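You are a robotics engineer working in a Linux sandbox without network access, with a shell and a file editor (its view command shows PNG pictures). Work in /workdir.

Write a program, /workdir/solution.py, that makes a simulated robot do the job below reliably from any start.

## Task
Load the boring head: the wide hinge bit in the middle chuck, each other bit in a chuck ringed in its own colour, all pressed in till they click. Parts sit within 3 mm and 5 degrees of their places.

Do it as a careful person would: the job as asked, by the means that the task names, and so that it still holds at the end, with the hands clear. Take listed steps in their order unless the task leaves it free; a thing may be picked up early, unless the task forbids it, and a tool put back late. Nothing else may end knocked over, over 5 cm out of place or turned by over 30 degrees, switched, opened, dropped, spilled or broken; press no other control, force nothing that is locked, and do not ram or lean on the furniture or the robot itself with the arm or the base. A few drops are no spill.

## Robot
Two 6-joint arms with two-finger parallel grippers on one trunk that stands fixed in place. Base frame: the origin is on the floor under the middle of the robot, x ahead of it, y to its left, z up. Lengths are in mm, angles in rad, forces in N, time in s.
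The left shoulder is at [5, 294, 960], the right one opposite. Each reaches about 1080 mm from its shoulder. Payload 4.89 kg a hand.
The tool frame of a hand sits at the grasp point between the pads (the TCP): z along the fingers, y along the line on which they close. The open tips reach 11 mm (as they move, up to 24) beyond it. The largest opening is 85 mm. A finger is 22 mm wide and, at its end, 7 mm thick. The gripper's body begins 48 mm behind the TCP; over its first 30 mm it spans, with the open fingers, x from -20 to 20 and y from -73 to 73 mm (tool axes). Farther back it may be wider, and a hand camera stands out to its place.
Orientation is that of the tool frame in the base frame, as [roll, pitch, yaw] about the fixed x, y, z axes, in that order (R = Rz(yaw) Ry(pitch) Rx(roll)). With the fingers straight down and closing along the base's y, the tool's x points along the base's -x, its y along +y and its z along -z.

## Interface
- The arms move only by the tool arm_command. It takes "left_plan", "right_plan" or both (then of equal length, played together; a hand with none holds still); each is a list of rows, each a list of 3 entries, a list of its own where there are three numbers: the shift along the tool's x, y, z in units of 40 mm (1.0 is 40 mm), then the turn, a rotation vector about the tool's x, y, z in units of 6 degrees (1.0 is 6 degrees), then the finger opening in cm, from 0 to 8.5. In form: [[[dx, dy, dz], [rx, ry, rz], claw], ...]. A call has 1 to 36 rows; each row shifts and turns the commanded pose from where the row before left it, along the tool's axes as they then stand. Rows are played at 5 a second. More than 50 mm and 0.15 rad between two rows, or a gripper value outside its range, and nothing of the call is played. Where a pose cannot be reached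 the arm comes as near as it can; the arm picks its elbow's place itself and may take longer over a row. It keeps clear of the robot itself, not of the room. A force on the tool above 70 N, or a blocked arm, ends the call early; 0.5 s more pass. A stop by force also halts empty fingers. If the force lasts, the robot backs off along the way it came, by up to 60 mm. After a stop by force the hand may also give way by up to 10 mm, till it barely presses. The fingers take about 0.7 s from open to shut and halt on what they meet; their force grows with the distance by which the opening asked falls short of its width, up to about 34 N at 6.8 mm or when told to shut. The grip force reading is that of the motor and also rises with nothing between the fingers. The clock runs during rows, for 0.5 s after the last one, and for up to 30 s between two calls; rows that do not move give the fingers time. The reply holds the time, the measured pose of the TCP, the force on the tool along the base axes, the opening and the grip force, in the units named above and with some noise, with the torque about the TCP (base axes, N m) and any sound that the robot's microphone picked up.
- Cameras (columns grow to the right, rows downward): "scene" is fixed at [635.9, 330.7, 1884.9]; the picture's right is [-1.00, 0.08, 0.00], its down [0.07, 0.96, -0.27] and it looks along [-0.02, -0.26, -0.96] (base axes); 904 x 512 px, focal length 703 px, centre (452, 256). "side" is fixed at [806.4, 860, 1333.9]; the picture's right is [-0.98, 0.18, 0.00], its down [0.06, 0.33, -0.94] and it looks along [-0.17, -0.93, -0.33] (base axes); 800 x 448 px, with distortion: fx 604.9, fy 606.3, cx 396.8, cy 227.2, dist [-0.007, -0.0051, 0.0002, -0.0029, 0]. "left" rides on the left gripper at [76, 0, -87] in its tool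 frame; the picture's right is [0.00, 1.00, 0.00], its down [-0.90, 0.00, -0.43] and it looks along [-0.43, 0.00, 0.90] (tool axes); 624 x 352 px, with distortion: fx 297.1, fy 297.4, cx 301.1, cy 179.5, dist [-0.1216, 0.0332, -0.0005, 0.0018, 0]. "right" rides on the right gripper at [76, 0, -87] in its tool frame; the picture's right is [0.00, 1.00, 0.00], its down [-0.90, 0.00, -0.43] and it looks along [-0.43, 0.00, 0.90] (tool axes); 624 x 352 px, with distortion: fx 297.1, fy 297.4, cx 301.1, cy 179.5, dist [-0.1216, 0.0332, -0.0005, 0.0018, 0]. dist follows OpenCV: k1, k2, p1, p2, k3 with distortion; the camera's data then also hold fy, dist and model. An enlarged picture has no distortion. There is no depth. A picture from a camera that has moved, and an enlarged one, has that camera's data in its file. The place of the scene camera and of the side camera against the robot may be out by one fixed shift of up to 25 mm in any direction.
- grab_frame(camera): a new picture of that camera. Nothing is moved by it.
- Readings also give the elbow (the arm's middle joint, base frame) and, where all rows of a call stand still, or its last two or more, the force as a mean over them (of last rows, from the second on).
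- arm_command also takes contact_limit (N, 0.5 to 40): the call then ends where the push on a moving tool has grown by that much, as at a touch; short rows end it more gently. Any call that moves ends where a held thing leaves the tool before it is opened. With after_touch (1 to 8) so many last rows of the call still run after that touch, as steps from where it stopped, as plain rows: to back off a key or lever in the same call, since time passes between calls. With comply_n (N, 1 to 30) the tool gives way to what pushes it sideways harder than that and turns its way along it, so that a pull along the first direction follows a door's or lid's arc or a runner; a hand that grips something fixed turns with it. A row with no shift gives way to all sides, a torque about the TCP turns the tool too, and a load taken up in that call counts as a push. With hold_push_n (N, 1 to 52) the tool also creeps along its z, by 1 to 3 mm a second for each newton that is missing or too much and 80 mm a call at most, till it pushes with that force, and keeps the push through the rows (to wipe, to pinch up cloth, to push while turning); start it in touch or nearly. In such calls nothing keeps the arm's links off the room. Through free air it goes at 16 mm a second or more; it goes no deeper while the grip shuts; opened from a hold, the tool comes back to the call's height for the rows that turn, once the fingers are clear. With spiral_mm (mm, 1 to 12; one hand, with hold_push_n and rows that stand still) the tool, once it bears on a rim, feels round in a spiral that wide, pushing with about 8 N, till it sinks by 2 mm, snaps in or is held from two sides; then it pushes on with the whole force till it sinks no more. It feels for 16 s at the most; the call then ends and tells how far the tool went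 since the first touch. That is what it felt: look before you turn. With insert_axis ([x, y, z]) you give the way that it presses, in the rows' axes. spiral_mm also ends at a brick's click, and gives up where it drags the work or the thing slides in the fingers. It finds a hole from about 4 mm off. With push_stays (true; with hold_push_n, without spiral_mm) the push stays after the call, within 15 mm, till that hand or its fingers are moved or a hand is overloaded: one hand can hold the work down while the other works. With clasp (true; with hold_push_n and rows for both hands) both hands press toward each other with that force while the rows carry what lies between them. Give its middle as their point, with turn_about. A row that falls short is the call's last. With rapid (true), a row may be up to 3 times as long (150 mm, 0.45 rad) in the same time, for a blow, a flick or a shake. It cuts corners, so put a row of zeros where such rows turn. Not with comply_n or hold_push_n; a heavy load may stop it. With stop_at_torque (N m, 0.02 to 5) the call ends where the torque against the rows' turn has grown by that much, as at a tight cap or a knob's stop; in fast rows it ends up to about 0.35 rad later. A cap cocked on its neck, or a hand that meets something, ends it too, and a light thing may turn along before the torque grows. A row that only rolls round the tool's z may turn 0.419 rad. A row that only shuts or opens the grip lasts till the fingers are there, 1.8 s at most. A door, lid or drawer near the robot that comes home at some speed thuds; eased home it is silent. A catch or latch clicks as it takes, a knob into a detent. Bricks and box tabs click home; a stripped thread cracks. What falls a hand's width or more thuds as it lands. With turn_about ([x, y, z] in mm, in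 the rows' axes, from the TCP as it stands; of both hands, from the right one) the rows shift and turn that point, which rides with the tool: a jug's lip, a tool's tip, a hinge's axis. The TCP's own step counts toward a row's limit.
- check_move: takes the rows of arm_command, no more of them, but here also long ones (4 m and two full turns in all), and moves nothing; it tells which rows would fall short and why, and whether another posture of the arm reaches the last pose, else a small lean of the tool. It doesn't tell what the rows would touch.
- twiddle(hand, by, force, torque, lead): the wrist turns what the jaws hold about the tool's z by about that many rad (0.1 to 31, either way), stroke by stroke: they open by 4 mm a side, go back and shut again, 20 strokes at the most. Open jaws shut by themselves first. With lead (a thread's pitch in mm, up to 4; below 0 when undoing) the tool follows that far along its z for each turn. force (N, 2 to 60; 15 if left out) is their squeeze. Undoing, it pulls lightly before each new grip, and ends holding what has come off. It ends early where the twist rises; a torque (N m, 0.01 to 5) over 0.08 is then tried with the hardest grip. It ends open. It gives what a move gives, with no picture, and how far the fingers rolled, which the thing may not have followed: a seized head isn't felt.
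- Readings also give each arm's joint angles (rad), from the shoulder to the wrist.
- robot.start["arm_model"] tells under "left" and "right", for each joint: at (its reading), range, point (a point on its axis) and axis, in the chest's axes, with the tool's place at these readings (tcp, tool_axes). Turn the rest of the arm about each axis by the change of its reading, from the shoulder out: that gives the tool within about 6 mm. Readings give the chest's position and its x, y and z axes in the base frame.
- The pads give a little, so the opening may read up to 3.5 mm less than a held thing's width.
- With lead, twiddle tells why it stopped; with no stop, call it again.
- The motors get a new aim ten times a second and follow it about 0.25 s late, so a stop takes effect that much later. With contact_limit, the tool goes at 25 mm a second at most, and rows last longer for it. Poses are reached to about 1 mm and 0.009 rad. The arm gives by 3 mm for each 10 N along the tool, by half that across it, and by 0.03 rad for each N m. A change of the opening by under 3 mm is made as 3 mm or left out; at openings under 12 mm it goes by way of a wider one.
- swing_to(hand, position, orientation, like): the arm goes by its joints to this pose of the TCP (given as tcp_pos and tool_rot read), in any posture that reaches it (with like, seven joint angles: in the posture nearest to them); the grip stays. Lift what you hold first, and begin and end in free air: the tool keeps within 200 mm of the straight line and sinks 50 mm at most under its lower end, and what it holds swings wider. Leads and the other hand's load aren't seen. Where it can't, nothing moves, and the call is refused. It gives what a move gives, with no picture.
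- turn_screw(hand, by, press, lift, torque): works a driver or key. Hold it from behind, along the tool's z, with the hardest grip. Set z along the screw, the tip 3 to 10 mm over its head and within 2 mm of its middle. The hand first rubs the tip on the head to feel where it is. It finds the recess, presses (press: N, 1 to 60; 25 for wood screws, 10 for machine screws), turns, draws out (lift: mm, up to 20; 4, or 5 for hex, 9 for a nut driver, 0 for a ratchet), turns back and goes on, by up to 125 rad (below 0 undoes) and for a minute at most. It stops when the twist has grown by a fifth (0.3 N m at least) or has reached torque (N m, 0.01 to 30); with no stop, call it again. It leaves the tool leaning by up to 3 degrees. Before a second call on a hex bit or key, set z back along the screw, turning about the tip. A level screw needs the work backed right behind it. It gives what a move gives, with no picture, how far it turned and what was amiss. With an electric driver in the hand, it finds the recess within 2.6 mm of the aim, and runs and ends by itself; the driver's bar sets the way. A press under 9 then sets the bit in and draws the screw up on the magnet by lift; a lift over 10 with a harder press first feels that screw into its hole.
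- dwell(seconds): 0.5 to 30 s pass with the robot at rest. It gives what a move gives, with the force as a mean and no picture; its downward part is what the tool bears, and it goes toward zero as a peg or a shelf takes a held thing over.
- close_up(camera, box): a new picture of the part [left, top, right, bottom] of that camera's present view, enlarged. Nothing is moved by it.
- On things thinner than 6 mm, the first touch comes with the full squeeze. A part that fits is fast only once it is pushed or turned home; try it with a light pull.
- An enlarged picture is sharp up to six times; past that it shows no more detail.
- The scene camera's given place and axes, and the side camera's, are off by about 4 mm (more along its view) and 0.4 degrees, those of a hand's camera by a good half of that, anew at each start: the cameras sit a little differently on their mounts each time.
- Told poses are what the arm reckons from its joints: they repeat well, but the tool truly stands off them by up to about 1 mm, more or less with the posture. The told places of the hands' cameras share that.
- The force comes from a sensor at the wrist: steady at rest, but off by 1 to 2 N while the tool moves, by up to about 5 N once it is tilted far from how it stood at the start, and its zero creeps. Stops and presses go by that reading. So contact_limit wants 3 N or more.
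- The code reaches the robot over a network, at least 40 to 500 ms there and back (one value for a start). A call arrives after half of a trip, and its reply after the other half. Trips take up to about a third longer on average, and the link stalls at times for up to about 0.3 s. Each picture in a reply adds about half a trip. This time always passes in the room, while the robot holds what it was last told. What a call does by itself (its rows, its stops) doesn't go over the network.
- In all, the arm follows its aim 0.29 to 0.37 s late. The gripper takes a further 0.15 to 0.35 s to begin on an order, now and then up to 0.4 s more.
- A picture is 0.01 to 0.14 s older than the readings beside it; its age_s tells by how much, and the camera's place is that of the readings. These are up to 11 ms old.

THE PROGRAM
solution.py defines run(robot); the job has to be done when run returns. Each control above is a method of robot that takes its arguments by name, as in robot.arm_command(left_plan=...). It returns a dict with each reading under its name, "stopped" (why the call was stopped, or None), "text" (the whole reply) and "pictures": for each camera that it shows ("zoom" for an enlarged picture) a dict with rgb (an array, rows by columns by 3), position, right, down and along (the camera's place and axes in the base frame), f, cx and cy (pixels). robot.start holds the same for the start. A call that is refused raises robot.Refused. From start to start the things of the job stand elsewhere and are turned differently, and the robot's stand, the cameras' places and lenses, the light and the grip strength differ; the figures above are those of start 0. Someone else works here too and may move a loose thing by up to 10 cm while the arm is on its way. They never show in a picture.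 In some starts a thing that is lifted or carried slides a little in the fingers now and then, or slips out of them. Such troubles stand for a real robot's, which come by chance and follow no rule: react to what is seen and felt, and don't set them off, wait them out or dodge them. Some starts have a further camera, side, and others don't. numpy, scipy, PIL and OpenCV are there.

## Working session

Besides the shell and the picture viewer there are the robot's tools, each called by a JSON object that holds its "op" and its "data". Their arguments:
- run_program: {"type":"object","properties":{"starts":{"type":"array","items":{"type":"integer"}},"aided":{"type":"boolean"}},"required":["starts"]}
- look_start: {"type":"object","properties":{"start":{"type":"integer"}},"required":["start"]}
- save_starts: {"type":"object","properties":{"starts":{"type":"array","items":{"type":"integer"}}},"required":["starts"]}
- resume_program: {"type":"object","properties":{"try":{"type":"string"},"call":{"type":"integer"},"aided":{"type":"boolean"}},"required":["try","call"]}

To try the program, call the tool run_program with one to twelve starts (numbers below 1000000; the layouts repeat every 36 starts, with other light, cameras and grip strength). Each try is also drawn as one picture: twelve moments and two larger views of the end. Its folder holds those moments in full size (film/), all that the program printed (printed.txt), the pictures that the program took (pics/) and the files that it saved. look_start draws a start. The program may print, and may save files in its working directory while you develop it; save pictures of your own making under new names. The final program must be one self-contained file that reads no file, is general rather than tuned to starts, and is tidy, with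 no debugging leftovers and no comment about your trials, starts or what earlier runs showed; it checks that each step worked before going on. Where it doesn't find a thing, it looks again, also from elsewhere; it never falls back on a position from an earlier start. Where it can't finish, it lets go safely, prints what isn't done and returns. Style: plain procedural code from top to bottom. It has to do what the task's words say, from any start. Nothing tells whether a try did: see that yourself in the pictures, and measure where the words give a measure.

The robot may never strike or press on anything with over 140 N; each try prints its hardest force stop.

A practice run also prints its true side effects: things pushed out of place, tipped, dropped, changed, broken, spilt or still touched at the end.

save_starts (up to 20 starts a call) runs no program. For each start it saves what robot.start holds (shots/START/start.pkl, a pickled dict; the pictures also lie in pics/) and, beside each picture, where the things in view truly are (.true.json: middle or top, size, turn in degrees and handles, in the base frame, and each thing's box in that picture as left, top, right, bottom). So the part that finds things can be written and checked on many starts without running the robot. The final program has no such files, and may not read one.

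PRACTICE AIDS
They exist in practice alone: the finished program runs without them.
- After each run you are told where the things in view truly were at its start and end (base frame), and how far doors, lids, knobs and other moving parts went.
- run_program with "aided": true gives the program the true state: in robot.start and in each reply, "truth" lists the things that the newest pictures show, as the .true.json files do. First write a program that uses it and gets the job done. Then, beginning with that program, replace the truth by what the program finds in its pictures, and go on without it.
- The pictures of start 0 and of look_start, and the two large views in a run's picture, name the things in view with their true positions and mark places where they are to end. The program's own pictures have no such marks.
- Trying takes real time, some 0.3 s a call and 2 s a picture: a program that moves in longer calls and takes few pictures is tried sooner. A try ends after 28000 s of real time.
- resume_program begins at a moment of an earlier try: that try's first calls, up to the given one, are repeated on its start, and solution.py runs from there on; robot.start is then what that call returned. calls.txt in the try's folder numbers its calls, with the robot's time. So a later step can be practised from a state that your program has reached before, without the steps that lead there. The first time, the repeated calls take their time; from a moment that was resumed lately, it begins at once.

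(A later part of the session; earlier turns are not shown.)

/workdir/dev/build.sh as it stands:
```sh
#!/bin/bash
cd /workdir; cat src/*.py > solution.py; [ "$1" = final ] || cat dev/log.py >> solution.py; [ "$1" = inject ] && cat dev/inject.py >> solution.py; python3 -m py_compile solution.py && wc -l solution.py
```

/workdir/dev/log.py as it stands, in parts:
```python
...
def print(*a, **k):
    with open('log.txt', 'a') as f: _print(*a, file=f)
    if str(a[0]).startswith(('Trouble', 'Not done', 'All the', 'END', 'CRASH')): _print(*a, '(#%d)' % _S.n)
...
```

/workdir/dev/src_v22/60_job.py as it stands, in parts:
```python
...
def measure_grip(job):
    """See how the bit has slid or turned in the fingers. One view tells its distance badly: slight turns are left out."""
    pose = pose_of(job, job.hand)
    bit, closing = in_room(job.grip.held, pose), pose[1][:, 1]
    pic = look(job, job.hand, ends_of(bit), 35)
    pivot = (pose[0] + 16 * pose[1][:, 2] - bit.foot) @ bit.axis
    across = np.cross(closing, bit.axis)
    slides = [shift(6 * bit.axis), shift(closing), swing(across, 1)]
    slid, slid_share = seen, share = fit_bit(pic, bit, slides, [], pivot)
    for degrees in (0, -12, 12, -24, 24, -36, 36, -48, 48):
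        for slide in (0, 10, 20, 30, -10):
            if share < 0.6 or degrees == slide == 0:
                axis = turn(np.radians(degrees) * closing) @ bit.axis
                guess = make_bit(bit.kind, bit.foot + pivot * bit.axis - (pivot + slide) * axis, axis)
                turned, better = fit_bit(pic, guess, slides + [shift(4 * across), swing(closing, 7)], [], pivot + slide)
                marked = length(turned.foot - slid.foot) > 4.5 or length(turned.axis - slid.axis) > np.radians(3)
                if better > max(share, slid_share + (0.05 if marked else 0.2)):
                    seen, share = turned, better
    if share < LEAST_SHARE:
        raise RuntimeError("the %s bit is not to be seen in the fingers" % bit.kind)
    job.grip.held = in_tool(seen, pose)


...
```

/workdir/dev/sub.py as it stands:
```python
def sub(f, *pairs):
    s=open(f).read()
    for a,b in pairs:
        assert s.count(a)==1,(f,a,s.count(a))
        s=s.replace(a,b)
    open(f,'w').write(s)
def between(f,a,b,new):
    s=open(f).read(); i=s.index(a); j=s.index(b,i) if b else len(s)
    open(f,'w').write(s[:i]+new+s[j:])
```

```bash
cd /workdir; sed -n '152,300p' runs/022_start47/log.txt | grep -v "lying" | cut -c1-210; sed -n '415,430p;464,536p' runs/022_start47/log.txt | cut -c1-210
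```

```text
RACK (array([619.6,  76.9, 929.8]), np.float64(0.7512708956604337)) [('red', array([653.3, 108.3, 909.8]))]
   fit #137 hinge share 0.28 foot [659.3  42.3 903.8] moved [ 3.7 -0.7 -0.7] turned 3.3 head 51 slope 12.1 TRUTH black err [0.5 0.2 3.1] tilt 90
   fit #138 hinge share 0.81 foot [683.2 232.4 905.4] moved [ 1.6 -0.   0.9] turned 3.0 head -15 slope 10.8 TRUTH hinge err [ 1.5 -0.6  0.7] tilt 80
   fit #140 black share 0.58 foot [658.3  41.5 910.3] moved [ 2.1 -2.   1.5] turned 2.9 head 50 slope -1.5 TRUTH black err [ 0.3 -0.2  0.2] tilt 90
   fit #141 black share 0.28 foot [675.1  63.1 899.8] moved [ 0.2 -1.2  0. ] turned 0.0 head 0 slope 90.0 TRUTH black err [-7.9 -8.9 30.1] tilt 90
PLAN left w79 axis [0. 1. 0.] pick az-55/t6 -4.9 total -24.0 to [476.6 -81.6 908.8] h0
   #143 t345 l rows 23 at [ 681.3   77.2 1025.2] az-55/t6 err [-0.1 -0.4  0.4] F [-0.4 -0.2 -0.5] w 85.3/0  
   fit #144 black share 0.70 foot [657.5  41.  909.1] moved [-0.8 -0.4 -1.2] turned 1.0 head 51 slope -0.5 TRUTH black err [-0.6 -0.6 -0.3] tilt 90
   fit #144 black share 0.70 foot [657.6  41.  909. ] moved [ 1.3 -1.8  0.2] turned 2.9 head 51 slope 0.0 TRUTH black err [-0.6 -0.5 -0. ] tilt 90
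   #145 t348 l rows 8 at [683.9  71.7 962.4] az-45/t5 err [0.1 0.4 0.2] F [ 0.1 -0.2 -0.3] w 85.3/0  
   #146 t352 l rows 8 at [686.5  68.  917.4] az-45/t5 err [-0.2 -0.3 -0. ] F [-0.3 -0.4 -0.6] w 85.3/0 contact_limit 
   #147 t354 l rows 0 at [686.4  68.1 917.7] az-45/t5 err  F [ 0.2  0.  -0.3] w 78.8/27  
   #148 t356 l rows 4 at [686.9  68.3 942.4] az-45/t5 err [ 0.5  0.2 -0.3] F [-0.2 -0.3 -0.6] w 78.8/27  
   #149 t360 l rows 14 at [515.6 -84.3 943.4] az-89/t25 err [-0.1 -0.6 -0.4] F [ 0.  -0.6 -0.2] w 78.8/27  
   #150 t364 l rows 17 at [516.  -83.6 918.9] az-90/t25 err [0.3 0.1 8.1] F [-0.1 -0.9  0.3] w 78.8/26 contact_limit stopped in row 15 (left hand): the force on the tool changed by as much as was asked
   #151 t366 l rows 0 at [516.  -83.7 918.9] az-90/t25 err  F [-0.6 -0.4  0. ] w 85.3/0  
   #152 t368 l rows 4 at [515.4 -64.9 959.8] az-90/t25 err [-0.5 -0.2  0.1] F [-0.5 -0.7  0.1] w 85.3/0  
PLAN right w8 axis [-1.   0.  -0.3] pick az180/t15 -5.8 total -12.1 
   #153 t375 l rows 26 at [ 400.6  448.9 1260.5] az130/t0 err [ 0.5 -0.5  0.4] F [-0.3 -0.6 -0.1] w 85.3/0  
PLAN right w79 axis [ 0. -1.  0.] pick az-90/t25 -5.5 total -23.9 to [ 604.8 -176.2  908.8] h0
   #155 t389 r rows 21 at [ 564.9  -82.  1024.6] az180/t15 err [ 0.3 -0.4 -0.2] F [-0.7 -0.5 -0.4] w 47.2/0  
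   fit #156 black share 0.58 foot [476.2 -78.5 909.8] moved [-0.4  3.2  1. ] turned 1.2 head -0 slope -1.1 TRUTH black err [-0.5  0.3  0. ] tilt 90
   fit #156 black share 0.61 foot [476.4 -78.5 906.3] moved [ 2.8  2.1 -2.5] turned 2.2 head -0 slope 2.1 TRUTH black err [-0.3  0.3 -1.3] tilt 90
   #157 t393 r rows 7 at [547.4 -81.  971.2] az173/t13 err [-0.2  0.   0.1] F [-0.1 -0.5  0.1] w 22.0/0  
   #158 t396 r rows 8 at [538.1 -79.3 927.6] az170/t13 err [0.5 0.2 0.3] F [-0.5  0.   0.4] w 22.0/0 contact_limit 
   #159 t399 r rows 0 at [538.1 -79.3 927.7] az170/t13 err  F [-0.3 -0.1  0.2] w 7.6/27  
   #160 t401 r rows 4 at [538.1 -79.5 952.5] az170/t13 err [ 0.  -0.2 -0.2] F [-0.2 -0.9 -1. ] w 7.6/27  
   #161 t408 r rows 26 at [ 615.6  -93.7 1082. ] az20/t75 err [-0.2  0.6 -0.2] F [ 0.7  6.1 -1.6] w 7.6/27  
   fit #162 black share 0.61 foot [ 633.4  -87.7 1019.5] moved [ 0.  -0.1  0.1] turned 0.4 head 81 slope 89.5 TRUTH black err [ 0.4  0.6 -0.2] tilt 2
   fit #162 black share 0.67 foot [ 629.1  -89.2 1019. ] moved [-4.2 -1.6 -0.4] turned 3.8 head 26 slope 86.0 TRUTH black err [-1.4  0.  -0.8] tilt 2
Trouble: the chuck cannot be reached with the bit as it is held
   #163 t410 r rows 4 at [ 615.9  -93.7 1106.9] az20/t75 err [ 0.3  0.  -0.1] F [ 0.2  5.9 -2.5] w 7.6/27  
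   #164 t416 r rows 20 at [537.3 -78.6 951.2] az167/t9 err [-0.2  1.  -1. ] F [ 0.2 -0.6 -0.8] w 7.6/27  
   #165 t419 r rows 17 at [537.8 -79.4 930.4] az167/t9 err [ 0.3  0.2 11.2] F [-0.1  0.1  0.2] w 7.6/26 contact_limit stopped in row 13 (right hand): the force on the tool changed by as much as was asked
   #166 t422 r rows 0 at [537.8 -79.4 930.4] az167/t9 err  F [-0.4  0.   0.2] w 22.3/0  
   #167 t424 r rows 4 at [544.1 -81.3 974.8] az167/t9 err [-0.6 -0.3 -0. ] F [-0.2 -0.2 -0.3] w 22.3/0  
   #168 t429 r rows 22 at [ 399.6 -449.5 1259.4] az39/t0 err [-0.5 -0.1 -0.7] F [-0.3  0.8  0. ] w 22.3/0  
LOAD 1 call 168 real 556
   rack #170 [619.7  76.9 929.8] 43.04 share 0.56 ooooxoo []
RACK (array([619.7,  76.9, 929.8]), np.float64(0.7511919038105029)) [('red', array([653.3, 108.3, 909.8]))]
   fit #173 hinge share 0.81 foot [683.4 232.7 904.6] moved [0.8 0.3 0.1] turned 2.9 head -15 slope 11.0 TRUTH hinge err [ 1.6 -0.3  0.1] tilt 80
   fit #175 black share 0.43 foot [508.2 -70.5 899.8] moved [-1.7  1.2  0. ] turned 0.0 head 0 slope 90.0 TRUTH black err [-9.8  0.5 30.1] tilt 90
   fit #176 black share 0.69 foot [478.1 -70.1 908.4] moved [ 0.2  2.6 -0.4] turned 0.9 head -1 slope 0.4 TRUTH black err [-0.6  0.3 -0.3] tilt 90
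PLAN right w8 axis [-1.   0.  -0.3] pick az-175/t15 -7.5 total -13.8 
PLAN left w79 axis [0. 1. 0.] pick az45/t1 -4.8 total -24.0 to [ 533.5 -163.8  908.8] h100
   #178 t462 r rows 21 at [ 565.8  -68.3 1024.9] az-175/t15 err [ 0.5 -0.1  0.1] F [-1.  -1.3 -0.1] w 41.8/0  
   fit #179 black share 0.57 foot [477.8 -71.1 909.6] moved [-0.3 -1.   1.2] turned 3.0 head -0 slope -2.6 TRUTH black err [-1.  -0.4 -1.1] tilt 90
   fit #179 black share 0.56 foot [477.7 -70.9 909.4] moved [-1.4  1.8  0.6] turned 2.0 head -1 slope -1.8 TRUTH black err [-1.  -0.4 -0.8] tilt 90
Trouble: the black bit cannot be taken as planned
   #180 t465 r rows 4 at [ 576.6  -68.  1067.7] az-175/t15 err [-0.6 -0.6 -0.7] F [-0.6 -0.8 -0.4] w 41.8/0  
   #181 t470 r rows 21 at [ 401.  -448.9 1260.9] az-90/t0 err [0.9 0.5 0.8] F [-0.4  0.8 -0.3] w 41.8/0  
LOAD 1 call 181 real 625
   rack #183 [619.6  76.9 929.8] 43.07 share 0.55 ooooxoo []
RACK (array([619.6,  76.9, 929.8]), np.float64(0.7517528743710337)) [('red', array([653.2, 108.3, 909.8]))]
   fit #186 hinge share 0.82 foot [683.3 232.6 904.9] moved [1.8 5.2 0.4] turned 3.0 head -15 slope 11.1 TRUTH hinge err [ 1.6 -0.4  0.4] tilt 80
   fit #188 black share 0.45 foot [508.3 -70.8 899.8] moved [-1.6  0.9  0. ] turned 0.0 head 0 slope 90.0 TRUTH black err [-9.7  0.2 30.1] tilt 90
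   fit #189 black share 0.68 foot [478.1 -70.1 908.8] moved [ 1.1  2.6 -0. ] turned 0.9 head -1 slope -0.2 TRUTH black err [-0.6  0.3 -0.4] tilt 90
PLAN right w8 axis [-1.   0.  -0.3] pick az-176/t15 -8.1 total -14.4 
PLAN right w79 axis [ 0. -1.  0.] pick az-92/t15 -5.1 total -23.4 to [ 604.5 -177.4  908.8] h0
   #191 t501 r rows 21 at [ 566.   -67.8 1025.7] az-176/t15 err [-0.7  1.   0.9] F [-1.1 -1.   0.8] w 41.8/0  
   fit #192 black share 0.54 foot [477.9 -70.8 909.1] moved [-0.2 -0.6  0.3] turned 0.7 head -1 slope -0.9 TRUTH black err [-0.8 -0.3 -0.6] tilt 90
   fit #192 black share 0.58 foot [478.  -70.9 909.1] moved [-1.1  1.9  0.3] turned 0.8 head -1 slope 0.6 TRUTH black err [-0.7 -0.2  0.5] tilt 90
   #193 t505 r rows 7 at [551.4 -72.3 972.7] az177/t14 err [ 0.5 -0.   0.6] F [-0.7 -0.3  0.3] w 15.5/0  
   #194 t508 r rows 8 at [540.3 -71.9 928.2] az177/t14 err [ 0.5 -0.2 -0.3] F [-1.2 -0.3  1.1] w 15.5/0 contact_limit 
   #195 t510 r rows 0 at [540.3 -71.9 928.2] az177/t14 err  F [-1.3 -0.2  1.4] w 7.6/26  
   #196 t512 r rows 4 at [539.8 -71.  953. ] az177/t14 err [-0.5  0.9 -0.2] F [-0.7 -1.1 -0.2] w 7.6/27  
   #197 t519 r rows 26 at [ 616.7  -94.2 1082.9] az20/t75 err [0.2 0.4 0.6] F [ 0.5  5.8 -1.7] w 7.6/27  
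   fit #198 black share 0.60 foot [ 633.7  -87.8 1020.6] moved [ 0.  -0.   0.3] turned 0.2 head -16 slope 89.7 TRUTH black err [-1.1  0.1 -0.1] tilt 1
   fit #198 black share 0.62 foot [ 634.5  -87.6 1020.6] moved [0.9 0.2 0.3] turned 0.7 head 11 slope 89.0 TRUTH black err [ 0.2  0.6 -0.1] tilt 1
   fit #198 black share 0.63 foot [ 632.4  -88.4 1020.6] moved [-1.2 -0.6 10.3] turned 2.1 head 23 slope 87.6 TRUTH black err [-1.2  0.2 -0.1] tilt 1
   fit #198 black share 0.41 foot [ 633.8  -88.3 1001. ] moved [ 0.2 -0.5  0.7] turned 0.4 head 39 slope 89.4 TRUTH black err [ -0.9  -0.1 -19.7] tilt 1
   fit #198 black share 0.33 foot [631.9 -89.5 989.1] moved [-1.6 -1.7 -1.2] turned 0.6 head 49 slope 89.2 TRUTH black err [ -2.7  -1.1 -31.6] tilt 1
   fit #198 black share 0.49 foot [ 638.5  -86.1 1026.9] moved [ 4.8  1.7 -3.4] turned 3.3 head -153 slope 87.0 TRUTH black err [1.7 1.  6.2] tilt 1
   fit #198 black share 0.60 foot [ 642.1  -84.8 1022.3] moved [-2.9 -1.1  0.8] turned 2.3 head -159 slope 80.6 TRUTH black err [1.1 0.9 1.1] tilt 1
   fit #198 black share 0.36 foot [ 643.   -84.6 1001.6] moved [ -4.   -1.6 -10.1] turned 3.8 head -160 slope 82.0 TRUTH black err [  2.9   1.5 -19.5] tilt 1
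   fit #198 black share 0.35 foot [ 644.3  -84.2 1001.5] moved [-4.6 -1.9 -0.4] turned 2.0 head -160 slope 80.3 TRUTH black err [  3.1   1.5 -19.7] tilt 1
   fit #198 black share 0.33 foot [646.4 -83.3 994.8] moved [-4.4 -1.7  2.7] turned 2.3 head -161 slope 80.6 TRUTH black err [  5.3   2.6 -26.4] tilt 1
   fit #198 black share 0.60 foot [ 641.6  -85.  1022.2] moved [-1.6 -0.6 -9.1] turned 2.7 head -159 slope 80.9 TRUTH black err [0.8 0.7 1. ] tilt 1
   fit #198 black share 0.65 foot [ 629.3  -89.5 1020.6] moved [ 7.   2.4 -1. ] turned 4.6 head 20 slope 82.4 TRUTH black err [-0.8  0.3 -0.4] tilt 1
Trouble: the chuck cannot be reached with the bit as it is held
   #199 t523 r rows 4 at [ 616.5  -94.5 1107.7] az20/t75 err [-0.2 -0.3 -0.2] F [ 0.2  6.3 -1.5] w 7.6/26  
   #200 t528 r rows 20 at [538.5 -75.8 955.3] az124/t12 err [ 0.8 -0.5 -0.7] F [-1.2 -0.3 -0.3] w 7.6/27  
   #201 t532 r rows 17 at [538.2 -75.6 933.3] az124/t12 err [ 0.5 -0.3 10.3] F [-0.3  0.3  0.4] w 7.6/27 contact_limit stopped in row 14 (right hand): the force on the tool changed by as much as was asked
   #202 t534 r rows 0 at [538.2 -75.6 933.3] az124/t12 err  F [-0.4  0.3  0.2] w 16.6/0  
   #203 t537 r rows 4 at [543.1 -82.7 977. ] az127/t12 err [-0.4  0.6 -0.3] F [-1.4  0.3 -0.2] w 16.6/0  
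   #204 t542 r rows 22 at [ 400.1 -450.6 1258.9] az62/t0 err [ 0.  -1.2 -1.2] F [-0.5 -0.1  0.1] w 16.6/0  
LOAD 1 call 204 real 711
   rack #206 [619.7  76.9 929.8] 43.04 share 0.54 ooooxoo []
RACK (array([619.7,  76.9, 929.8]), np.float64(0.7511425573408447)) [('red', array([653.3, 108.3, 909.8]))]
   fit #209 hinge share 0.82 foot [683.4 232.7 904.6] moved [0.8 0.3 0.1] turned 2.9 head -15 slope 10.9 TRUTH hinge err [ 1.7 -0.3  0. ] tilt 80
   fit #211 black share 0.41 foot [516.6 -60.  899.8] moved [4.7 5.7 0. ] turned 0.0 head 0 slope 90.0 TRUTH black err [-3.4  6.  30.1] tilt 90
   fit #212 black share 0.62 foot [480.7 -63.2 908.7] moved [ 0.7  4.6 -0.1] turned 3.1 head -3 slope 0.6 TRUTH black err [-0.1  0.7  0.1] tilt 90
   fit #213 black share 0.15 foot [905.5  88.6 909.6] moved [1.3 0.6 0.8] turned 2.9 head -51 slope -0.9 TRUTH red d err [183.4  33.1 -97. ] tilt 0
PLAN right w8 axis [-1.   0.  -0.3] pick az155/t16 -9.4 total -15.7 
PLAN right w79 axis [0. 1. 0.] pick az43/t1 -5.1 total -22.9 to [ 491.8 -114.6  908.8] h120
   #215 t572 r rows 21 at [ 567.2  -80.4 1023.7] az155/t16 err [ 0.5 -0.6 -1.1] F [-0.9 -0.1  0.1] w 41.8/0  
   fit #216 black share 0.53 foot [480.4 -63.7 908.6] moved [-0.3 -0.5 -0.1] turned 0.3 head -3 slope 0.4 TRUTH black err [-0.4  0.4 -0.1] tilt 90
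   fit #216 black share 0.54 foot [480.4 -63.8 909. ] moved [-0.2  4.5  0.2] turned 2.7 head -3 slope 0.1 TRUTH black err [-0.4  0.4  0.1] tilt 90
   #217 t576 r rows 7 at [553.8 -72.6 970.8] az161/t16 err [ 0.2 -0.4 -0.3] F [-0.1 -0.4  0.2] w 15.5/0  
   #218 t579 r rows 8 at [542.8 -67.8 927.6] az160/t15 err [ 0.6  0.4 -0.2] F [-0.6 -0.6  1.1] w 15.5/0 contact_limit 
   #219 t582 r rows 0 at [542.7 -67.8 928.1] az161/t15 err  F [-0.3  0.3  3. ] w 7.6/26  
   #220 t584 r rows 4 at [542.9 -67.9 952.9] az160/t15 err [ 0.2 -0.1 -0.2] F [-0.3 -0.3 -0.4] w 7.6/27  
   #221 t591 r rows 27 at [ 616.3  -94.2 1081.5] az20/t75 err [ 0.  -0.1 -0.9] F [ 1.3  6.3 -1.3] w 7.6/27  
   fit #222 black share 0.57 foot [ 633.6  -88.  1018.9] moved [-0.2  0.5  0. ] turned 0.1 head 21 slope 89.9 TRUTH black err [-1.3  0.  -0.8] tilt 1
   fit #222 black share 0.63 foot [ 632.4  -88.4 1018.9] moved [-1.3  0.1  0. ] turned 2.6 head 19 slope 87.3 TRUTH black err [-0.8  0.3 -0.9] tilt 1
   fit #222 black share 0.61 foot [ 632.9  -88.2 1018.8] moved [-0.8  0.3  9.9] turned 1.8 head 17 slope 88.1 TRUTH black err [-0.8  0.2 -0.9] tilt 1
   fit #222 black share 0.45 foot [626.6 -91.4 999. ] moved [-7.1 -2.8  0.1] turned 5.8 head 24 slope 84.1 TRUTH black err [ -4.7  -1.7 -20.9] tilt 1
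   fit #222 black share 0.33 foot [637.9 -87.5 986.7] moved [ 4.2  1.1 -2.2] turned 2.2 head -164 slope 87.9 TRUTH black err [  1.6   0.1 -33. ] tilt 1
   fit #222 black share 0.48 foot [ 639.2  -86.1 1025.9] moved [ 5.5  2.4 -3. ] turned 5.2 head -162 slope 85.0 TRUTH black err [1.  0.9 6. ] tilt 1
   fit #222 black share 0.64 foot [ 640.4  -85.8 1020.6] moved [-4.8 -1.4  0.5] turned 3.8 head -162 slope 81.9 TRUTH black err [0.1 0.6 0.5] tilt 1
   #223 t595 r rows 7 at [ 618.2  -93.8 1053.8] az20/t67 err [0.1 0.1 0.1] F [ 0.5  5.6 -1.4] w 7.6/27 contact_limit 
   #224 t596 r rows 0 at [ 618.2  -93.8 1053.8] az20/t67 err  F [ 0.5  6.  -1.7] w 7.6/26  
   #225 t599 r rows 5 at [ 618.   -93.4 1051.2] az20/t68 err [-1.3 -0.1  7.9] F [ 0.8  4.9 14.8] w 7.6/26  
   #226 t602 r rows 7 at [ 620.   -93.2 1051.2] az20/t68 err [ 0.6 -0.3  0. ] F [ 0.1  6.7 14.2] w 7.6/27  
   #227 t605 r rows 7 at [ 616.4  -94.1 1051.5] az20/t68 err [-0.9  0.1  0.3] F [ 0.8  6.3 14. ] w 7.6/28  
   #228 t608 r rows 7 at [ 619.   -94.1 1051.4] az20/t68 err [ 0.1  0.4 -0.1] F [ 0.2  6.1 12.5] w 7.6/27  
   #229 t612 r rows 7 at [ 618.9  -92.4 1051.3] az20/t68 err [ 0.7 -0.7 -0.1] F [ 0.4  5.5 12.7] w 7.6/27  
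   #230 t615 r rows 7 at [ 618.2  -94.9 1051.5] az20/t68 err [-0.2  0.3  0.2] F [ 0.8  6.5 13.1] w 7.6/26  
   #231 t618 r rows 7 at [ 617.1  -92.8 1051.5] az20/t68 err [-0.3 -0.3  0. ] F [ 1.2  5.7 11.3] w 7.6/27  
   #232 t621 r rows 7 at [ 621.   -92.8 1051.3] az20/t68 err [ 0.1 -0.1 -0.2] F [ 0.5  6.2 10.7] w 7.6/27  
   #345 t953 r rows 1 at [ 612.5  -95.8 1030.4] az20/t71 err [-0.3  0.  -0.1] F [-1.   6.2  0.4] w 7.2/27  
   #346 t955 r rows 1 at [ 612.1  -95.9 1030.3] az20/t72 err [0.1 0.2 3.4] F [-1.4  6.5  9.1] w 7.2/27  
   #347 t957 r rows 1 at [ 611.5  -96.3 1030.1] az20/t72 err [ 0.  -0.2  3.3] F [ 0.7  6.5 15.8] w 7.2/27  
   #348 t959 r rows 1 at [ 611.9  -96.  1027.1] az20/t72 err [0.4 0.5 0.5] F [ 2.   7.6 16.3] w 7.2/27  
   #349 t961 r rows 1 at [ 612.3  -96.1 1025. ] az20/t73 err [ 0.  -0.2  1.4] F [ 0.7  6.8 18.8] w 7.2/27  
   #350 t962 r rows 1 at [ 611.8  -96.2 1024.7] az20/t73 err [-0.5 -0.   3.2] F [ 2.4  6.8 27. ] w 7.2/27  
   #351 t964 r rows 1 at [ 611.4  -96.2 1024.4] az20/t74 err [-0.9  0.1  3.2] F [ 1.1  9.3 32.9] w 7.2/27  
   #352 t966 r rows 1 at [ 611.   -96.2 1024.2] az20/t74 err [-0.5 -0.7  3.3] F [ 1.4  7.3 41.1] w 7.2/26  
   #353 t968 r rows 4 at [ 611.5  -96.  1025.1] az20/t71 err [  2.5   0.3 -18.1] F [1.  6.6 0.5] w 7.2/27  
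   #354 t971 r rows 0 at [ 611.5  -96.3 1024.1] az20/t71 err  F [ 0.8  6.6 -0.4] w 22.3/0  heard: thud
   #355 t972 r rows 0 at [ 611.5  -96.3 1024.1] az20/t71 err  F [ 0.6  6.6 -0.2] w 22.3/0  
   #356 t975 r rows 0 at [ 611.4  -96.3 1024. ] az20/t71 err  F [ 0.8  6.6 -0.3] w 0.0/20  
   #357 t977 r rows 1 at [ 611.7  -95.9 1021.2] az20/t71 err [0.2 0.4 0.7] F [ 0.6  6.5 -1. ] w 0.0/20  
Trouble: the bit is not in the fingers
   #358 t979 r rows 4 at [ 572.  -110.4 1035.4] az20/t71 err [ 0.3  0.2 -0.2] F [ 1.8  7.  -0.6] w 0.0/20  
   #359 t984 r rows 20 at [ 399.7 -449.5 1260.8] az-106/t0 err [-0.4 -0.1  0.7] F [-0.2  1.5  0.7] w 0.0/20  
PLAN right w8 axis [-1.   0.  -0.3] pick az-153/t16 -10.0 total -16.3 
PLAN right w79 axis [ 0. -1.  0.] pick az146/t2 -5.3 total -22.4 to [457.4 -59.  908.8] h-40
   #382 t1056 r rows 23 at [ 590.8  -32.6 1025.2] az-153/t16 err [ 1.3 -0.3  0.4] F [ 0.4 -0.6  1.1] w 41.8/0  
   lying [(0.9, array([504.7, -72.5, 908.8]))]
   fit #383 black share 0.65 foot [506.8 -69.8 908.6] moved [-0.3 -1.  -0.3] turned 0.2 head 22 slope -0.6 TRUTH black err [-0.8 -0.1 -0.8] tilt 90
   fit #383 black share 0.65 foot [506.8 -69.7 909. ] moved [2.1 2.8 0.2] turned 2.4 head 22 slope -1.0 TRUTH black err [-0.7 -0.1 -0.7] tilt 90
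   #384 t1060 r rows 7 at [574.8 -39.7 969.8] az-151/t16 err [-0.5  0.2 -0. ] F [0.3 0.  0.8] w 15.5/0  
   #385 t1063 r rows 8 at [564.3 -45.8 926.8] az-151/t16 err [-0.1  0.1  0.2] F [0.5 0.  1.3] w 15.5/0 contact_limit 
   #386 t1066 r rows 0 at [564.2 -45.9 926.7] az-153/t16 err  F [ 0.2 -0.2  0.9] w 7.2/26  
   #387 t1068 r rows 4 at [564.3 -46.3 951.9] az-153/t16 err [ 0.1 -0.4  0.2] F [-0.2 -0.1  0.6] w 7.2/27  
   #388 t1074 r rows 26 at [ 616.3  -93.3 1081.6] az20/t75 err [ 0.3  1.2 -0.1] F [ 0.9  6.4 -0.8] w 7.2/27  
   fit #389 black share 0.59 foot [ 633.5  -86.7 1019.9] moved [-0.1  0.4  0.4] turned 0.3 head -17 slope 89.5 TRUTH black err [-0.1  0.2 -0.8] tilt 0
   fit #389 black share 0.68 foot [ 635.7  -86.3 1020.7] moved [2.  0.8 1.2] turned 0.8 head 169 slope 89.5 TRUTH black err [1.3 0.7 0. ] tilt 0
   fit #389 black share 0.59 foot [ 632.2  -87.5 1019.9] moved [-1.5 -0.4 10.4] turned 1.1 head 23 slope 88.5 TRUTH black err [-0.9 -0.1 -0.8] tilt 0
   fit #389 black share 0.38 foot [ 633.4  -88.8 1000.2] moved [-0.1 -1.7  0.6] turned 1.2 head 84 slope 88.7 TRUTH black err [ -0.5  -0.9 -20.5] tilt 0
   fit #389 black share 0.34 foot [634.3 -88.4 987.9] moved [ 0.8 -1.2 -1.6] turned 1.2 head 165 slope 89.1 TRUTH black err [ -0.3  -1.2 -32.8] tilt 0
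   fit #389 black share 0.68 foot [ 636.9  -85.9 1021.1] moved [ 3.2  1.2 -8.5] turned 1.2 head -174 slope 89.2 TRUTH black err [2.3 1.1 0.4] tilt 0
   fit #389 black share 0.63 foot [ 640.6  -84.4 1021.6] moved [-4.3 -1.5  0.9] turned 5.3 head -161 slope 83.7 TRUTH black err [2.6 1.2 0.7] tilt 0
   fit #389 black share 0.33 foot [ 647.7  -82.7 1001.4] moved [ 0.8 -0.5 -9.5] turned 1.1 head -163 slope 77.6 TRUTH black err [  5.6   1.8 -20.2] tilt 0
   fit #389 black share 0.33 foot [ 648.4  -82.6 1001.3] moved [-0.3 -1.1  0.2] turned 0.9 head -164 slope 78.1 TRUTH black err [  6.6   2.1 -20.2] tilt 0
   fit #389 black share 0.30 foot [654.  -80.4 994.5] moved [3.4 0.5 3.1] turned 1.2 head -162 slope 77.2 TRUTH black err [ 11.8   3.9 -27.2] tilt 0
   fit #389 black share 0.62 foot [ 639.8  -84.7 1021.7] moved [-3.3 -1.1 -8.8] turned 3.4 head -161 slope 81.8 TRUTH black err [0.6 0.4 0.6] tilt 0
   fit #389 black share 0.61 foot [ 628.8  -88.5 1019.8] moved [ 6.4  2.7 -1.1] turned 5.8 head 20 slope 83.4 TRUTH black err [-0.9 -0.  -1.2] tilt 0
   fit #389 black share 0.32 foot [ 626.7  -89.3 1007.8] moved [ 6.3  2.7 -3.3] turned 4.9 head 21 slope 82.5 TRUTH black err [ -2.5  -0.5 -13.3] tilt 0
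   fit #389 black share 0.41 foot [625.  -91.6 999.9] moved [ 6.6  1.1 -1.4] turned 4.6 head 26 slope 82.1 TRUTH black err [ -4.1  -2.2 -21.1] tilt 0
   fit #389 black share 0.35 foot [612.6 -95.9 995.7] moved [-3.8 -2.5  4.1] turned 1.9 head 23 slope 75.8 TRUTH black err [-12.5  -5.1 -26.2] tilt 0
   fit #389 black share 0.47 foot [ 626.5  -89.6 1026.5] moved [ 2.1  0.9 -4.1] turned 0.5 head 22 slope 78.0 TRUTH black err [0.1 0.4 5. ] tilt 0
   fit #389 black share 0.57 foot [ 651.4  -80.7 1024.1] moved [-4.4 -1.7 -0.3] turned 3.8 head -160 slope 70.2 TRUTH black err [4.8 1.9 1.1] tilt 0
   fit #389 black share 0.39 foot [ 661.5  -77.1 1018.6] moved [2.  0.5 3.4] turned 3.0 head -160 slope 63.4 TRUTH black err [11.   4.  -6.3] tilt 0
   fit #389 black share 0.30 foot [ 669.9  -73.7 1004.6] moved [ 6.6  2.6 -1.4] turned 4.9 head -160 slope 61.5 TRUTH black err [ 18.3   7.  -20.8] tilt 0
   fit #389 black share 0.23 foot [669.7 -74.1 998.1] moved [2.7 0.8 1.2] turned 2.0 head -160 slope 64.4 TRUTH red d err [ -2.2 -14.9  26.6] tilt 0
   fit #389 black share 0.57 foot [ 649.2  -81.4 1023.6] moved [ -2.8  -1.1 -10. ] turned 5.5 head -160 slope 71.9 TRUTH black err [3.7 1.4 0.9] tilt 0
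   fit #389 black share 0.49 foot [ 612.9  -92.9 1023.1] moved [ 1.2  2.2 -1.6] turned 2.6 head 19 slope 68.2 TRUTH black err [-7.4 -1.1 -0.4] tilt 0
   fit #389 black share 0.44 foot [ 604.4  -96.6 1018.6] moved [-3.4 -0.1  3. ] turned 3.3 head 20 slope 62.3 TRUTH black err [-12.5  -3.4  -6.6] tilt 0
   fit #389 black share 0.40 foot [610.7 -97.  999.9] moved [ 6.8  1.  -6.6] turned 5.3 head 23 slope 70.8 TRUTH black err [-11.4  -5.  -23. ] tilt 0
   fit #389 black share 0.36 foot [ 598.8 -102.1  999.6] moved [-1.2 -2.7  2.2] turned 1.1 head 22 slope 65.1 TRUTH black err [-19.9  -8.8 -24.8] tilt 0
   fit #389 black share 0.30 foot [ 616.8  -92.  1032.7] moved [ 1.2  1.7 -1.1] turned 1.3 head 19 slope 66.8 TRUTH black err [-2.6 -0.   8.8] tilt 0
   fit #389 black share 0.57 foot [ 657.7  -78.3 1026. ] moved [-7.9 -3.  -4.3] turned 7.3 head -160 slope 61.7 TRUTH black err [6.2 2.3 0.6] tilt 0
   fit #389 black share 0.39 foot [ 661.5  -77.2 1018.7] moved [-9.6 -3.8 -3.5] turned 7.8 head -161 slope 62.2 TRUTH black err [10.2  3.7 -6.5] tilt 0
   fit #389 black share 0.23 foot [ 676.7  -71.  1016.7] moved [0.1 0.3 2.6] turned 0.3 head -160 slope 54.1 TRUTH black err [ 21.1   8.  -11.5] tilt 0
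   fit #389 black share 0.25 foot [ 680.8  -68.9 1006.6] moved [-1.2  0.5  0.7] turned 0.8 head -159 slope 55.1 TRUTH red d err [  3.8 -11.8  31.9] tilt 0
   fit #389 black share 0.39 foot [ 657.3  -78.4 1031.3] moved [-2.8 -1.1 -7.2] turned 4.1 head -160 slope 58.5 TRUTH black err [4.1 1.4 4.8] tilt 0
   fit #389 black share 0.43 foot [ 601.7  -97.  1026.7] moved [-0.2  1.7 -4.2] turned 1.1 head 19 slope 54.5 TRUTH black err [-10.8  -2.5  -1.4] tilt 0
   fit #389 black share 0.43 foot [ 601.7  -97.  1020.9] moved [ 5.4  3.8 -1.9] turned 4.9 head 19 slope 58.4 TRUTH black err [-12.8  -3.2  -5.7] tilt 0
   fit #389 black share 0.38 foot [ 589.1 -103.2 1018.2] moved [-1.6 -0.4  3.4] turned 0.3 head 20 slope 53.3 TRUTH black err [-22.8  -8.1 -10.4] tilt 0
   fit #389 black share 0.36 foot [ 591.6 -101.8 1001.7] moved [ 6.4  3.1 -4.9] turned 3.4 head 19 slope 57.0 TRUTH black err [-22.2  -7.6 -25.3] tilt 0
   fit #389 black share 0.37 foot [ 603.5  -98.9 1041.8] moved [-3.9 -2.2  2.9] turned 3.0 head 20 slope 50.6 TRUTH black err [-7.1 -3.2 12.2] tilt 0
   fit #389 black share 0.48 foot [ 667.9  -74.8 1030.6] moved [-6.2 -2.5 -7.7] turned 6.7 head -161 slope 49.1 TRUTH black err [9.6 3.6 0.3] tilt 0
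   fit #389 black share 0.40 foot [ 676.2  -72.7 1034. ] moved [-4.9 -3.   2.4] turned 3.8 head -161 slope 46.1 TRUTH black err [16.5  5.3  2.4] tilt 0
   fit #389 black share 0.18 foot [ 683.   -68.6 1016.7] moved [-5.  -1.4 -8.2] turned 4.7 head -160 slope 47.1 TRUTH black err [ 23.9   9.2 -14.5] tilt 0
   fit #389 black share 0.23 foot [ 685.2  -67.4 1008.3] moved [-9.8 -2.8 -9.8] turned 7.6 head -159 slope 50.0 TRUTH red d err [  5.5 -11.3  31.4] tilt 0
   fit #389 black share 0.32 foot [ 662.2  -76.5 1036.2] moved [-5.  -1.7 -8.9] turned 7.1 head -160 slope 49.5 TRUTH black err [4.3 1.6 6.1] tilt 0
   fit #389 black share 0.35 foot [ 589.2 -102.9 1041.3] moved [-4.2 -1.1  2.3] turned 2.4 head 20 slope 39.2 TRUTH black err [-16.1  -5.6   6.1] tilt 0
   fit #389 black share 0.34 foot [ 585.  -105.4 1030.9] moved [-1.5 -1.  -1.5] turned 1.8 head 21 slope 43.3 TRUTH black err [-22.3  -8.3  -2.2] tilt 0
   fit #389 black share 0.43 foot [ 582.4 -105.4 1020.9] moved [ 3.   1.6 -4.8] turned 2.8 head 20 slope 44.4 TRUTH black err [-25.1  -8.8 -11.6] tilt 0
   fit #389 black share 0.38 foot [ 571.8 -110.2 1020. ] moved [-0.7 -0.7  0.9] turned 1.3 head 21 slope 40.4 TRUTH black err [-34.2 -12.6 -14.5] tilt 0
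   fit #389 black share 0.26 foot [ 600.3  -98.8 1041.7] moved [-0.2  0.4 -3.9] turned 0.3 head 20 slope 41.9 TRUTH black err [-6.2 -1.8  8. ] tilt 0
   #390 t1082 r rows 8 at [ 616.3  -94.7 1051.1] az20/t75 err [ 0.3 -0.  -0.3] F [-0.1  6.8 -0.5] w 7.2/27 contact_limit 
   #391 t1084 r rows 0 at [ 616.3  -94.7 1051.2] az20/t75 err  F [-0.3  6.6 -0.3] w 7.2/27  
   #392 t1087 r rows 5 at [ 615.   -94.6 1042. ] az20/t76 err [-0.5  0.3  1.3] F [0.6 9.1 2.7] w 7.2/27  
   #393 t1089 r rows 1 at [ 615.3  -93.9 1037.5] az20/t75 err [ 0.  -0.1 -1. ] F [0.5 8.  2.2] w 7.2/27  
   #394 t1091 r rows 1 at [ 615.4  -94.  1035.8] az20/t75 err [-0.1 -0.5 -0.6] F [-1.8  7.2  1.8] w 7.2/26  
   #395 t1092 r rows 1 at [ 615.   -94.2 1035.2] az20/t75 err [-0.3  0.4  1. ] F [-0.2  9.6  4.1] w 7.2/27  
   fit #396 black share 0.68 foot [634.5 -87.  974.7] moved [0.7 1.1 1. ] turned 0.7 head -155 slope 89.3 TRUTH black err [1.1 0.8 0. ] tilt 1
   #397 t1095 r rows 1 at [ 615.1  -94.  1034.1] az20/t76 err [ 0.1 -0.7  2.4] F [-1.   7.1  9.4] w 7.2/27  
   #398 t1097 r rows 1 at [ 614.8  -94.1 1033.6] az20/t76 err [-0.1 -0.2  3. ] F [-1.1  7.2 14.6] w 7.2/27  
   #399 t1099 r rows 1 at [ 614.4  -93.9 1032.5] az20/t77 err [-0.2  0.   2.4] F [ 2.   5.5 22.2] w 7.2/27  
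   #400 t1100 r rows 1 at [ 615.2  -93.7 1027.5] az20/t76 err [ 0.1  0.5 -1.5] F [ 1.9  7.1 18.6] w 7.2/27  heard: snap
   #401 t1102 r rows 2 at [ 616.1  -93.8 1027.9] az20/t76 err [ 1.   0.3 -5.9] F [1.6 8.  3.2] w 7.2/26  
   #402 t1105 r rows 0 at [ 616.1  -93.7 1025.9] az20/t75 err  F [0.2 7.1 0.4] w 22.3/0  
   #403 t1107 r rows 4 at [ 575.1 -109.2 1037.6] az20/t75 err [-0.2 -0.6  0.1] F [1.  7.  0.1] w 22.3/0  
   fit #404 black share 0.66 foot [634.  -87.3 967.5] moved [0.2 0.8 0.7] turned 0.6 head 47 slope 89.4 TRUTH black err [ 0.3  1.  -0.2] tilt 0
LOAD 0 call 404 real 1385
```

```bash
cd /workdir; cat > dev/t26.py <<'E'
import glob,re,numpy as np
n=0
for d in sorted(glob.glob('/workdir/runs/0[12]*')):
    if int(d.split('/')[-1][:3])<14: continue
    try: T=open(d+'/log.txt').read().split('\n')
    except: continue
    fits={}; tilt=None
    for l in T:
        m=re.match(r'\s+#\d+ .* az\S+/t(\d+)',l)
        if m: tilt=int(m[1])
        m=re.match(r'\s+fit #(\d+) (\w+) share (\S+) foot \[(.*?)\] moved \[(.*?)\] turned (\S+) head (\S+) slope (\S+)(?: TRUTH .* err \[(.*?)\] tilt (\d+))?',l)
        if m:
            f=np.array(m[4].split(),float); h,s=np.radians([float(m[7]),float(m[8])])
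            fits.setdefault(int(m[1]),[]).append((float(m[3]),m[2],f,np.array([np.cos(h)*np.cos(s),np.sin(h)*np.cos(s),np.sin(s)]),m[9],int(m[10] or -1),tilt))
    for k,v in fits.items():
        if len(v)>1 and v[0][2][2]>990:
            n+=1
            a=v[0]; b=max(v[1:],key=lambda x:x[0]); ang=np.degrees(np.arccos(min(1,a[3]@b[3]))); df=np.linalg.norm(a[2]-b[2])
            if b[0]-a[0]>0.02 and (ang>3 or df>4.5):
                print(d.split('/')[-1],k,a[1],'t',a[6],'slid %.2f best %.2f gain %.2f ang %.1f dfoot %.1f besttilt %.1f truth tilt %d'%(a[0],b[0],b[0]-a[0],ang,df,np.degrees(np.arccos(b[3][2])),b[5]),'err slid',a[4],'best',b[4])
print(n)
E
python3 dev/t26.py
```

```text
015_start12 110 red t 30 slid 0.23 best 0.65 gain 0.42 ang 1.4 dfoot 21.4 besttilt 0.6 truth tilt 1 err slid  1.4 -0.5 23.4 best -0.9 -0.3  2.2
015_start12 208 hinge t 40 slid 0.35 best 0.76 gain 0.41 ang 7.2 dfoot 12.0 besttilt 7.5 truth tilt 8 err slid -3.8 -2.7 -0.6 best 1.8 1.4 0.7
015_start19 91 red t 30 slid 0.20 best 0.61 gain 0.41 ang 0.5 dfoot 34.3 besttilt 0.3 truth tilt 0 err slid  2.   1.  34.9 best  1.9 -0.2  0.6
015_start7 141 red t 30 slid 0.35 best 0.78 gain 0.43 ang 0.5 dfoot 17.9 besttilt 0.0 truth tilt 1 err slid  1.4 -0.4 17.2 best  1.8 -0.1 -0.7
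020_start27 44 black t 30 slid 0.33 best 0.54 gain 0.21 ang 0.8 dfoot 33.7 besttilt 0.6 truth tilt 1 err slid  1.2 -0.8 34.5 best 0.9 0.3 0.8
020_start27 588 hinge t 40 slid 0.39 best 0.72 gain 0.33 ang 3.6 dfoot 5.7 besttilt 3.5 truth tilt 3 err slid -1.9 -1.5  1.2 best  1.  -0.   0.5
020_start28 22 red t 30 slid 0.29 best 0.73 gain 0.44 ang 0.2 dfoot 33.2 besttilt 0.2 truth tilt 1 err slid  3.   1.5 30.7 best  2.9  1.3 -2.5
020_start31 401 hinge t 40 slid 0.48 best 0.76 gain 0.28 ang 2.8 dfoot 5.0 besttilt 2.5 truth tilt 3 err slid -1.3 -1.2  1.3 best 1.4 0.3 1.2
021_start33 207 hinge t 40 slid 0.56 best 0.84 gain 0.28 ang 2.2 dfoot 4.9 besttilt 2.2 truth tilt 3 err slid -1.4 -1.7  0.  best  1.6 -0.1 -0.3
021_start36 92 red t 30 slid 0.30 best 0.79 gain 0.49 ang 0.5 dfoot 17.0 besttilt 0.5 truth tilt 0 err slid  1.3 -0.4 16.7 best  1.  -0.3 -0.3
021_start36 199 hinge t 40 slid 0.53 best 0.74 gain 0.21 ang 2.0 dfoot 5.0 besttilt 2.0 truth tilt 2 err slid -0.2 -0.4  0.3 best  2.9  1.5 -0.2
022_start46 200 hinge t 50 slid 0.52 best 0.72 gain 0.20 ang 3.6 dfoot 6.1 besttilt 3.7 truth tilt 4 err slid -1.7 -0.3 -1.9 best  1.2  1.4 -0.1
022_start47 162 black t 75 slid 0.61 best 0.67 gain 0.06 ang 3.7 dfoot 4.6 besttilt 4.0 truth tilt 2 err slid  0.4  0.6 -0.2 best -1.4  0.  -0.8
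022_start47 198 black t 75 slid 0.60 best 0.65 gain 0.05 ang 7.4 dfoot 4.7 besttilt 7.6 truth tilt 1 err slid -1.1  0.1 -0.1 best -0.8  0.3 -0.4
022_start47 222 black t 75 slid 0.57 best 0.64 gain 0.07 ang 8.2 dfoot 7.3 besttilt 8.1 truth tilt 1 err slid -1.3  0.  -0.8 best 0.1 0.6 0.5
022_start47 302 black t 67 slid 0.57 best 0.63 gain 0.06 ang 4.2 dfoot 2.2 besttilt 4.3 truth tilt 13 err slid 1.6 0.2 1.  best 2.3 0.4 0.7
022_start48 23 red t 30 slid 0.25 best 0.79 gain 0.54 ang 1.8 dfoot 19.1 besttilt 2.0 truth tilt 1 err slid  2.6  1.6 18.8 best  1.5  0.7 -0.1
022_start49 104 red t 30 slid 0.35 best 0.72 gain 0.37 ang 1.1 dfoot 18.3 besttilt 0.8 truth tilt 0 err slid  1.2  0.2 17.1 best  1.5  0.2 -1.2
022_start56 152 red t 30 slid 0.39 best 0.74 gain 0.35 ang 0.2 dfoot 29.4 besttilt 0.3 truth tilt 0 err slid  1.8 -1.5 29.4 best 1.9 0.  0. 
022_start58 23 red t 30 slid 0.29 best 0.72 gain 0.43 ang 1.0 dfoot 33.5 besttilt 0.8 truth tilt 1 err slid  0.3  0.9 34.3 best 0.1 1.4 0.8
022_start58 100 red t 30 slid 0.29 best 0.69 gain 0.40 ang 0.9 dfoot 17.1 besttilt 0.7 truth tilt 0 err slid  1.1  0.9 17.  best 0.4 0.5 0. 
341
```

```bash
cd /workdir; python3 - <<'E'
exec(open('/workdir/dev/sub.py').read())
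sub('src/60_job.py',("(0.05 if marked else 0.2)","(0.12 if marked else 0.2)"))
E
grep -h "^Trouble" runs/01[4-9]*/log.txt runs/02*/log.txt | cut -c1-70 | sed 's/at row.*//' | sort | uniq -c | sort -rn; grep -l "not where it was" runs/*/log.txt; (python3 dev/t9.py $(seq 0 17) > dev/t9_a.txt &  python3 dev/t9.py $(seq 18 35) > dev/t9_b.txt; wait); cat dev/t9_a.txt dev/t9_b.txt | cut -c1-170
```

```text
     35 Trouble: the bit is not in the fingers
     25 Trouble: no hinge bit is to be seen
     22 Trouble INJECTED 
     12 Trouble: no red bit is to be seen
     11 Trouble: there is no way to take the red bit
      8 Trouble: the black bit cannot be taken as planned
      7 Trouble: there is no way to take the black bit
      6 Trouble: the fingers did not close on the red bit
      4 Trouble: there is no way to take the hinge bit
      4 Trouble: INJECTED put back 2
      4 Trouble: INJECTED lay aside
      3 Trouble: the fingers did not close on the hinge bit
      3 Trouble INJECTED in chuck black
      2 Trouble: the red bit is not where it was
      2 Trouble: the red bit cannot be taken as planned
      2 Trouble: the chuck cannot be reached with the bit as it is held
      2 Trouble: no black bit is to be seen
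      2 Trouble: INJECTED put back 1
      1 Trouble: the hinge bit cannot be taken as planned
      1 Trouble: the fingers met something on their way to the bit
      1 Trouble: the bench was not felt under the bit
runs/022_start44/log.txt
0 36 direct none | left w12 b0 flip1 pick -67/27 -4.1 o26 place -105/11 -2.6 h -135->-120 load right40 -8.7 t 1.5 10.3
1 36 direct -9.4 | left w35 b0 flip1 pick -54/9 -2.7 o49 place 0/9 -2.8 h 131->180 load right40 -8.9 t 1.6 10.7
2 36 direct -11.5 | left w35 b0 flip1 pick -15/9 -3.3 o49 place -26/9 -2.9 h 156->160 load right50 -9.0 t 1.3 9.4
3 36 direct none | left w12 b0 flip1 pick -74/11 -2.9 o26 place -176/11 -3.2 h -57->180 load right29 -9.0 t 1.4 8.9
4 36 direct -13.9 | left w12 b0 flip1 pick -24/15 -3.3 o26 place -39/14 -3.0 h 22->-80 load right40 -8.1 t 1.3 13.3
5 36 direct none | left w12 b0 flip1 pick -21/12 -3.4 o26 place 43/19 -3.0 h 5->100 load left40 -9.8 t 1.4 12.7
6 36 direct -12.9 | left w12 b0 flip1 pick 20/12 -2.9 o26 place 59/11 -2.6 h 49->80 load left40 -9.2 t 1.3 10.8
7 36 direct -17.1 | left w35 b0 flip1 pick -79/6 -4.3 o49 place 121/6 -3.7 h -66->120 load left40 -9.3 t 1.3 8.9
8 36 direct none | left w12 b0 flip1 pick -64/23 -3.6 o26 place -59/11 -2.8 h 0->-80 load right50 -9.5 t 1.1 8.9
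9 36 direct none | left w12 b0 flip1 pick -114/16 -12.7 o26 place -69/17 -3.0 h -64->-120 load left40 -9.5 t 1.2 8.7
10 36 direct -10.0 | left w12 b0 flip1 pick 46/11 -2.8 o26 place 39/14 -2.7 h 54->80 load left40 -9.2 t 1.4 10.3
11 36 direct none | left w12 b0 flip1 pick -75/21 -3.4 o26 place -59/11 -2.7 h -15->-80 load right50 -9.5 t 1.5 10.5
12 36 direct none | left w12 b0 flip1 pick -80/28 -3.9 o26 place 43/19 -3.0 h -149->100 load left40 -9.4 t 1.4 10.9
13 36 direct none | right w12 b0 flip1 pick -6/22 -5.3 o26 place -59/11 -2.7 h 57->-80 load right40 -8.2 t 1.2 9.7
14 36 direct -9.6 | left w12 b0 flip1 pick -160/12 -3.4 o26 place 27/18 -2.9 h 170->80 load left40 -9.7 t 1.5 9.2
15 36 direct -9.2 | left w12 b0 flip1 pick 70/17 -3.0 o26 place 83/13 -2.9 h 121->120 load left40 -9.3 t 1.5 9.6
16 36 direct none | left w12 b0 flip1 pick -71/30 -4.1 o26 place 39/14 -2.8 h -143->80 load left40 -9.5 t 1.4 12.5
17 36 direct none | left w12 b0 flip1 pick -36/18 -3.0 o26 place -69/17 -2.9 h -92->-120 load left40 -9.8 t 1.4 11.2
18 36 direct -12.3 | left w35 b0 flip1 pick -5/9 -3.2 o49 place 69/9 -3.4 h -174->-120 load left50 -10.1 t 1.7 12.7
19 36 direct none | left w12 b0 flip1 pick -118/12 -3.0 o26 place -27/18 -3.2 h -146->-80 load right40 -8.2 t 1.5 11.5
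20 36 direct none | left w12 b0 flip1 pick -105/13 -4.6 o26 place -85/18 -3.2 h -73->-140 load left40 -9.7 t 1.3 8.4
21 36 direct none | left w35 b0 flip1 pick -6/9 -2.8 o49 place -46/9 -3.2 h 179->140 load left40 -9.6 t 1.4 10.4
22 36 direct -15.0 | left w12 b0 flip1 pick -20/18 -3.1 o26 place 43/19 -3.0 h 34->100 load left40 -9.7 t 1.2 10.5
23 36 direct none | left w12 b0 flip1 pick 16/12 -2.9 o26 place -158/12 -3.3 h 43->180 load right40 -8.6 t 1.4 13.1
24 36 direct -15.5 | left w12 b0 flip1 pick -135/12 -3.3 o26 place 54/15 -2.9 h -166->100 load left40 -9.5 t 1.4 11.6
25 36 direct none | left w12 b0 flip1 pick -80/19 -3.7 o26 place 39/14 -2.8 h -136->80 load left40 -9.8 t 1.4 10.4
26 36 direct none | left w12 b0 flip1 pick 2/15 -2.9 o26 place -60/11 -3.4 h 48->-80 load right40 -8.1 t 1.4 8.4
27 36 direct none | left w12 b0 flip1 pick -100/15 -3.0 o26 place -27/18 -3.2 h -145->-80 load right40 -8.2 t 1.5 11.1
28 36 direct none | left w12 b0 flip1 pick -1/25 -3.4 o26 place -128/11 -4.3 h 65->-140 load right40 -8.8 t 1.3 8.1
29 36 direct -14.7 | left w12 b0 flip1 pick -128/14 -3.2 o26 place -123/19 -3.7 h -167->180 load right40 -8.7 t 1.5 12.9
30 36 direct none | left w12 b0 flip1 pick -43/11 -3.6 o26 place -95/11 -2.6 h -48->-100 load right40 -8.5 t 1.3 8.9
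31 36 direct none | left w12 b0 flip1 pick -26/22 -3.3 o26 place -27/17 -3.7 h 36->-80 load right40 -8.1 t 1.3 11.4
32 36 direct none | left w12 b0 flip1 pick 6/11 -3.0 o26 place 54/15 -2.8 h 18->100 load left40 -9.3 t 1.4 11.8
33 36 direct none | left w12 b0 flip1 pick -62/22 -3.9 o26 place 39/14 -2.7 h 1->80 load left40 -9.7 t 1.3 14.8
34 36 direct -9.3 | left w35 b0 flip1 pick -47/9 -2.9 o49 place 0/9 -2.8 h 126->180 load right40 -8.7 t 1.5 8.5
35 36 direct none | left w12 b0 flip1 pick -79/18 -2.8 o26 place 105/13 -3.5 h -132->140 load right50 -9.6 t 1.3 12.5
```

```bash
cd /workdir; dev/build.sh
```

```text
1440 solution.py
```

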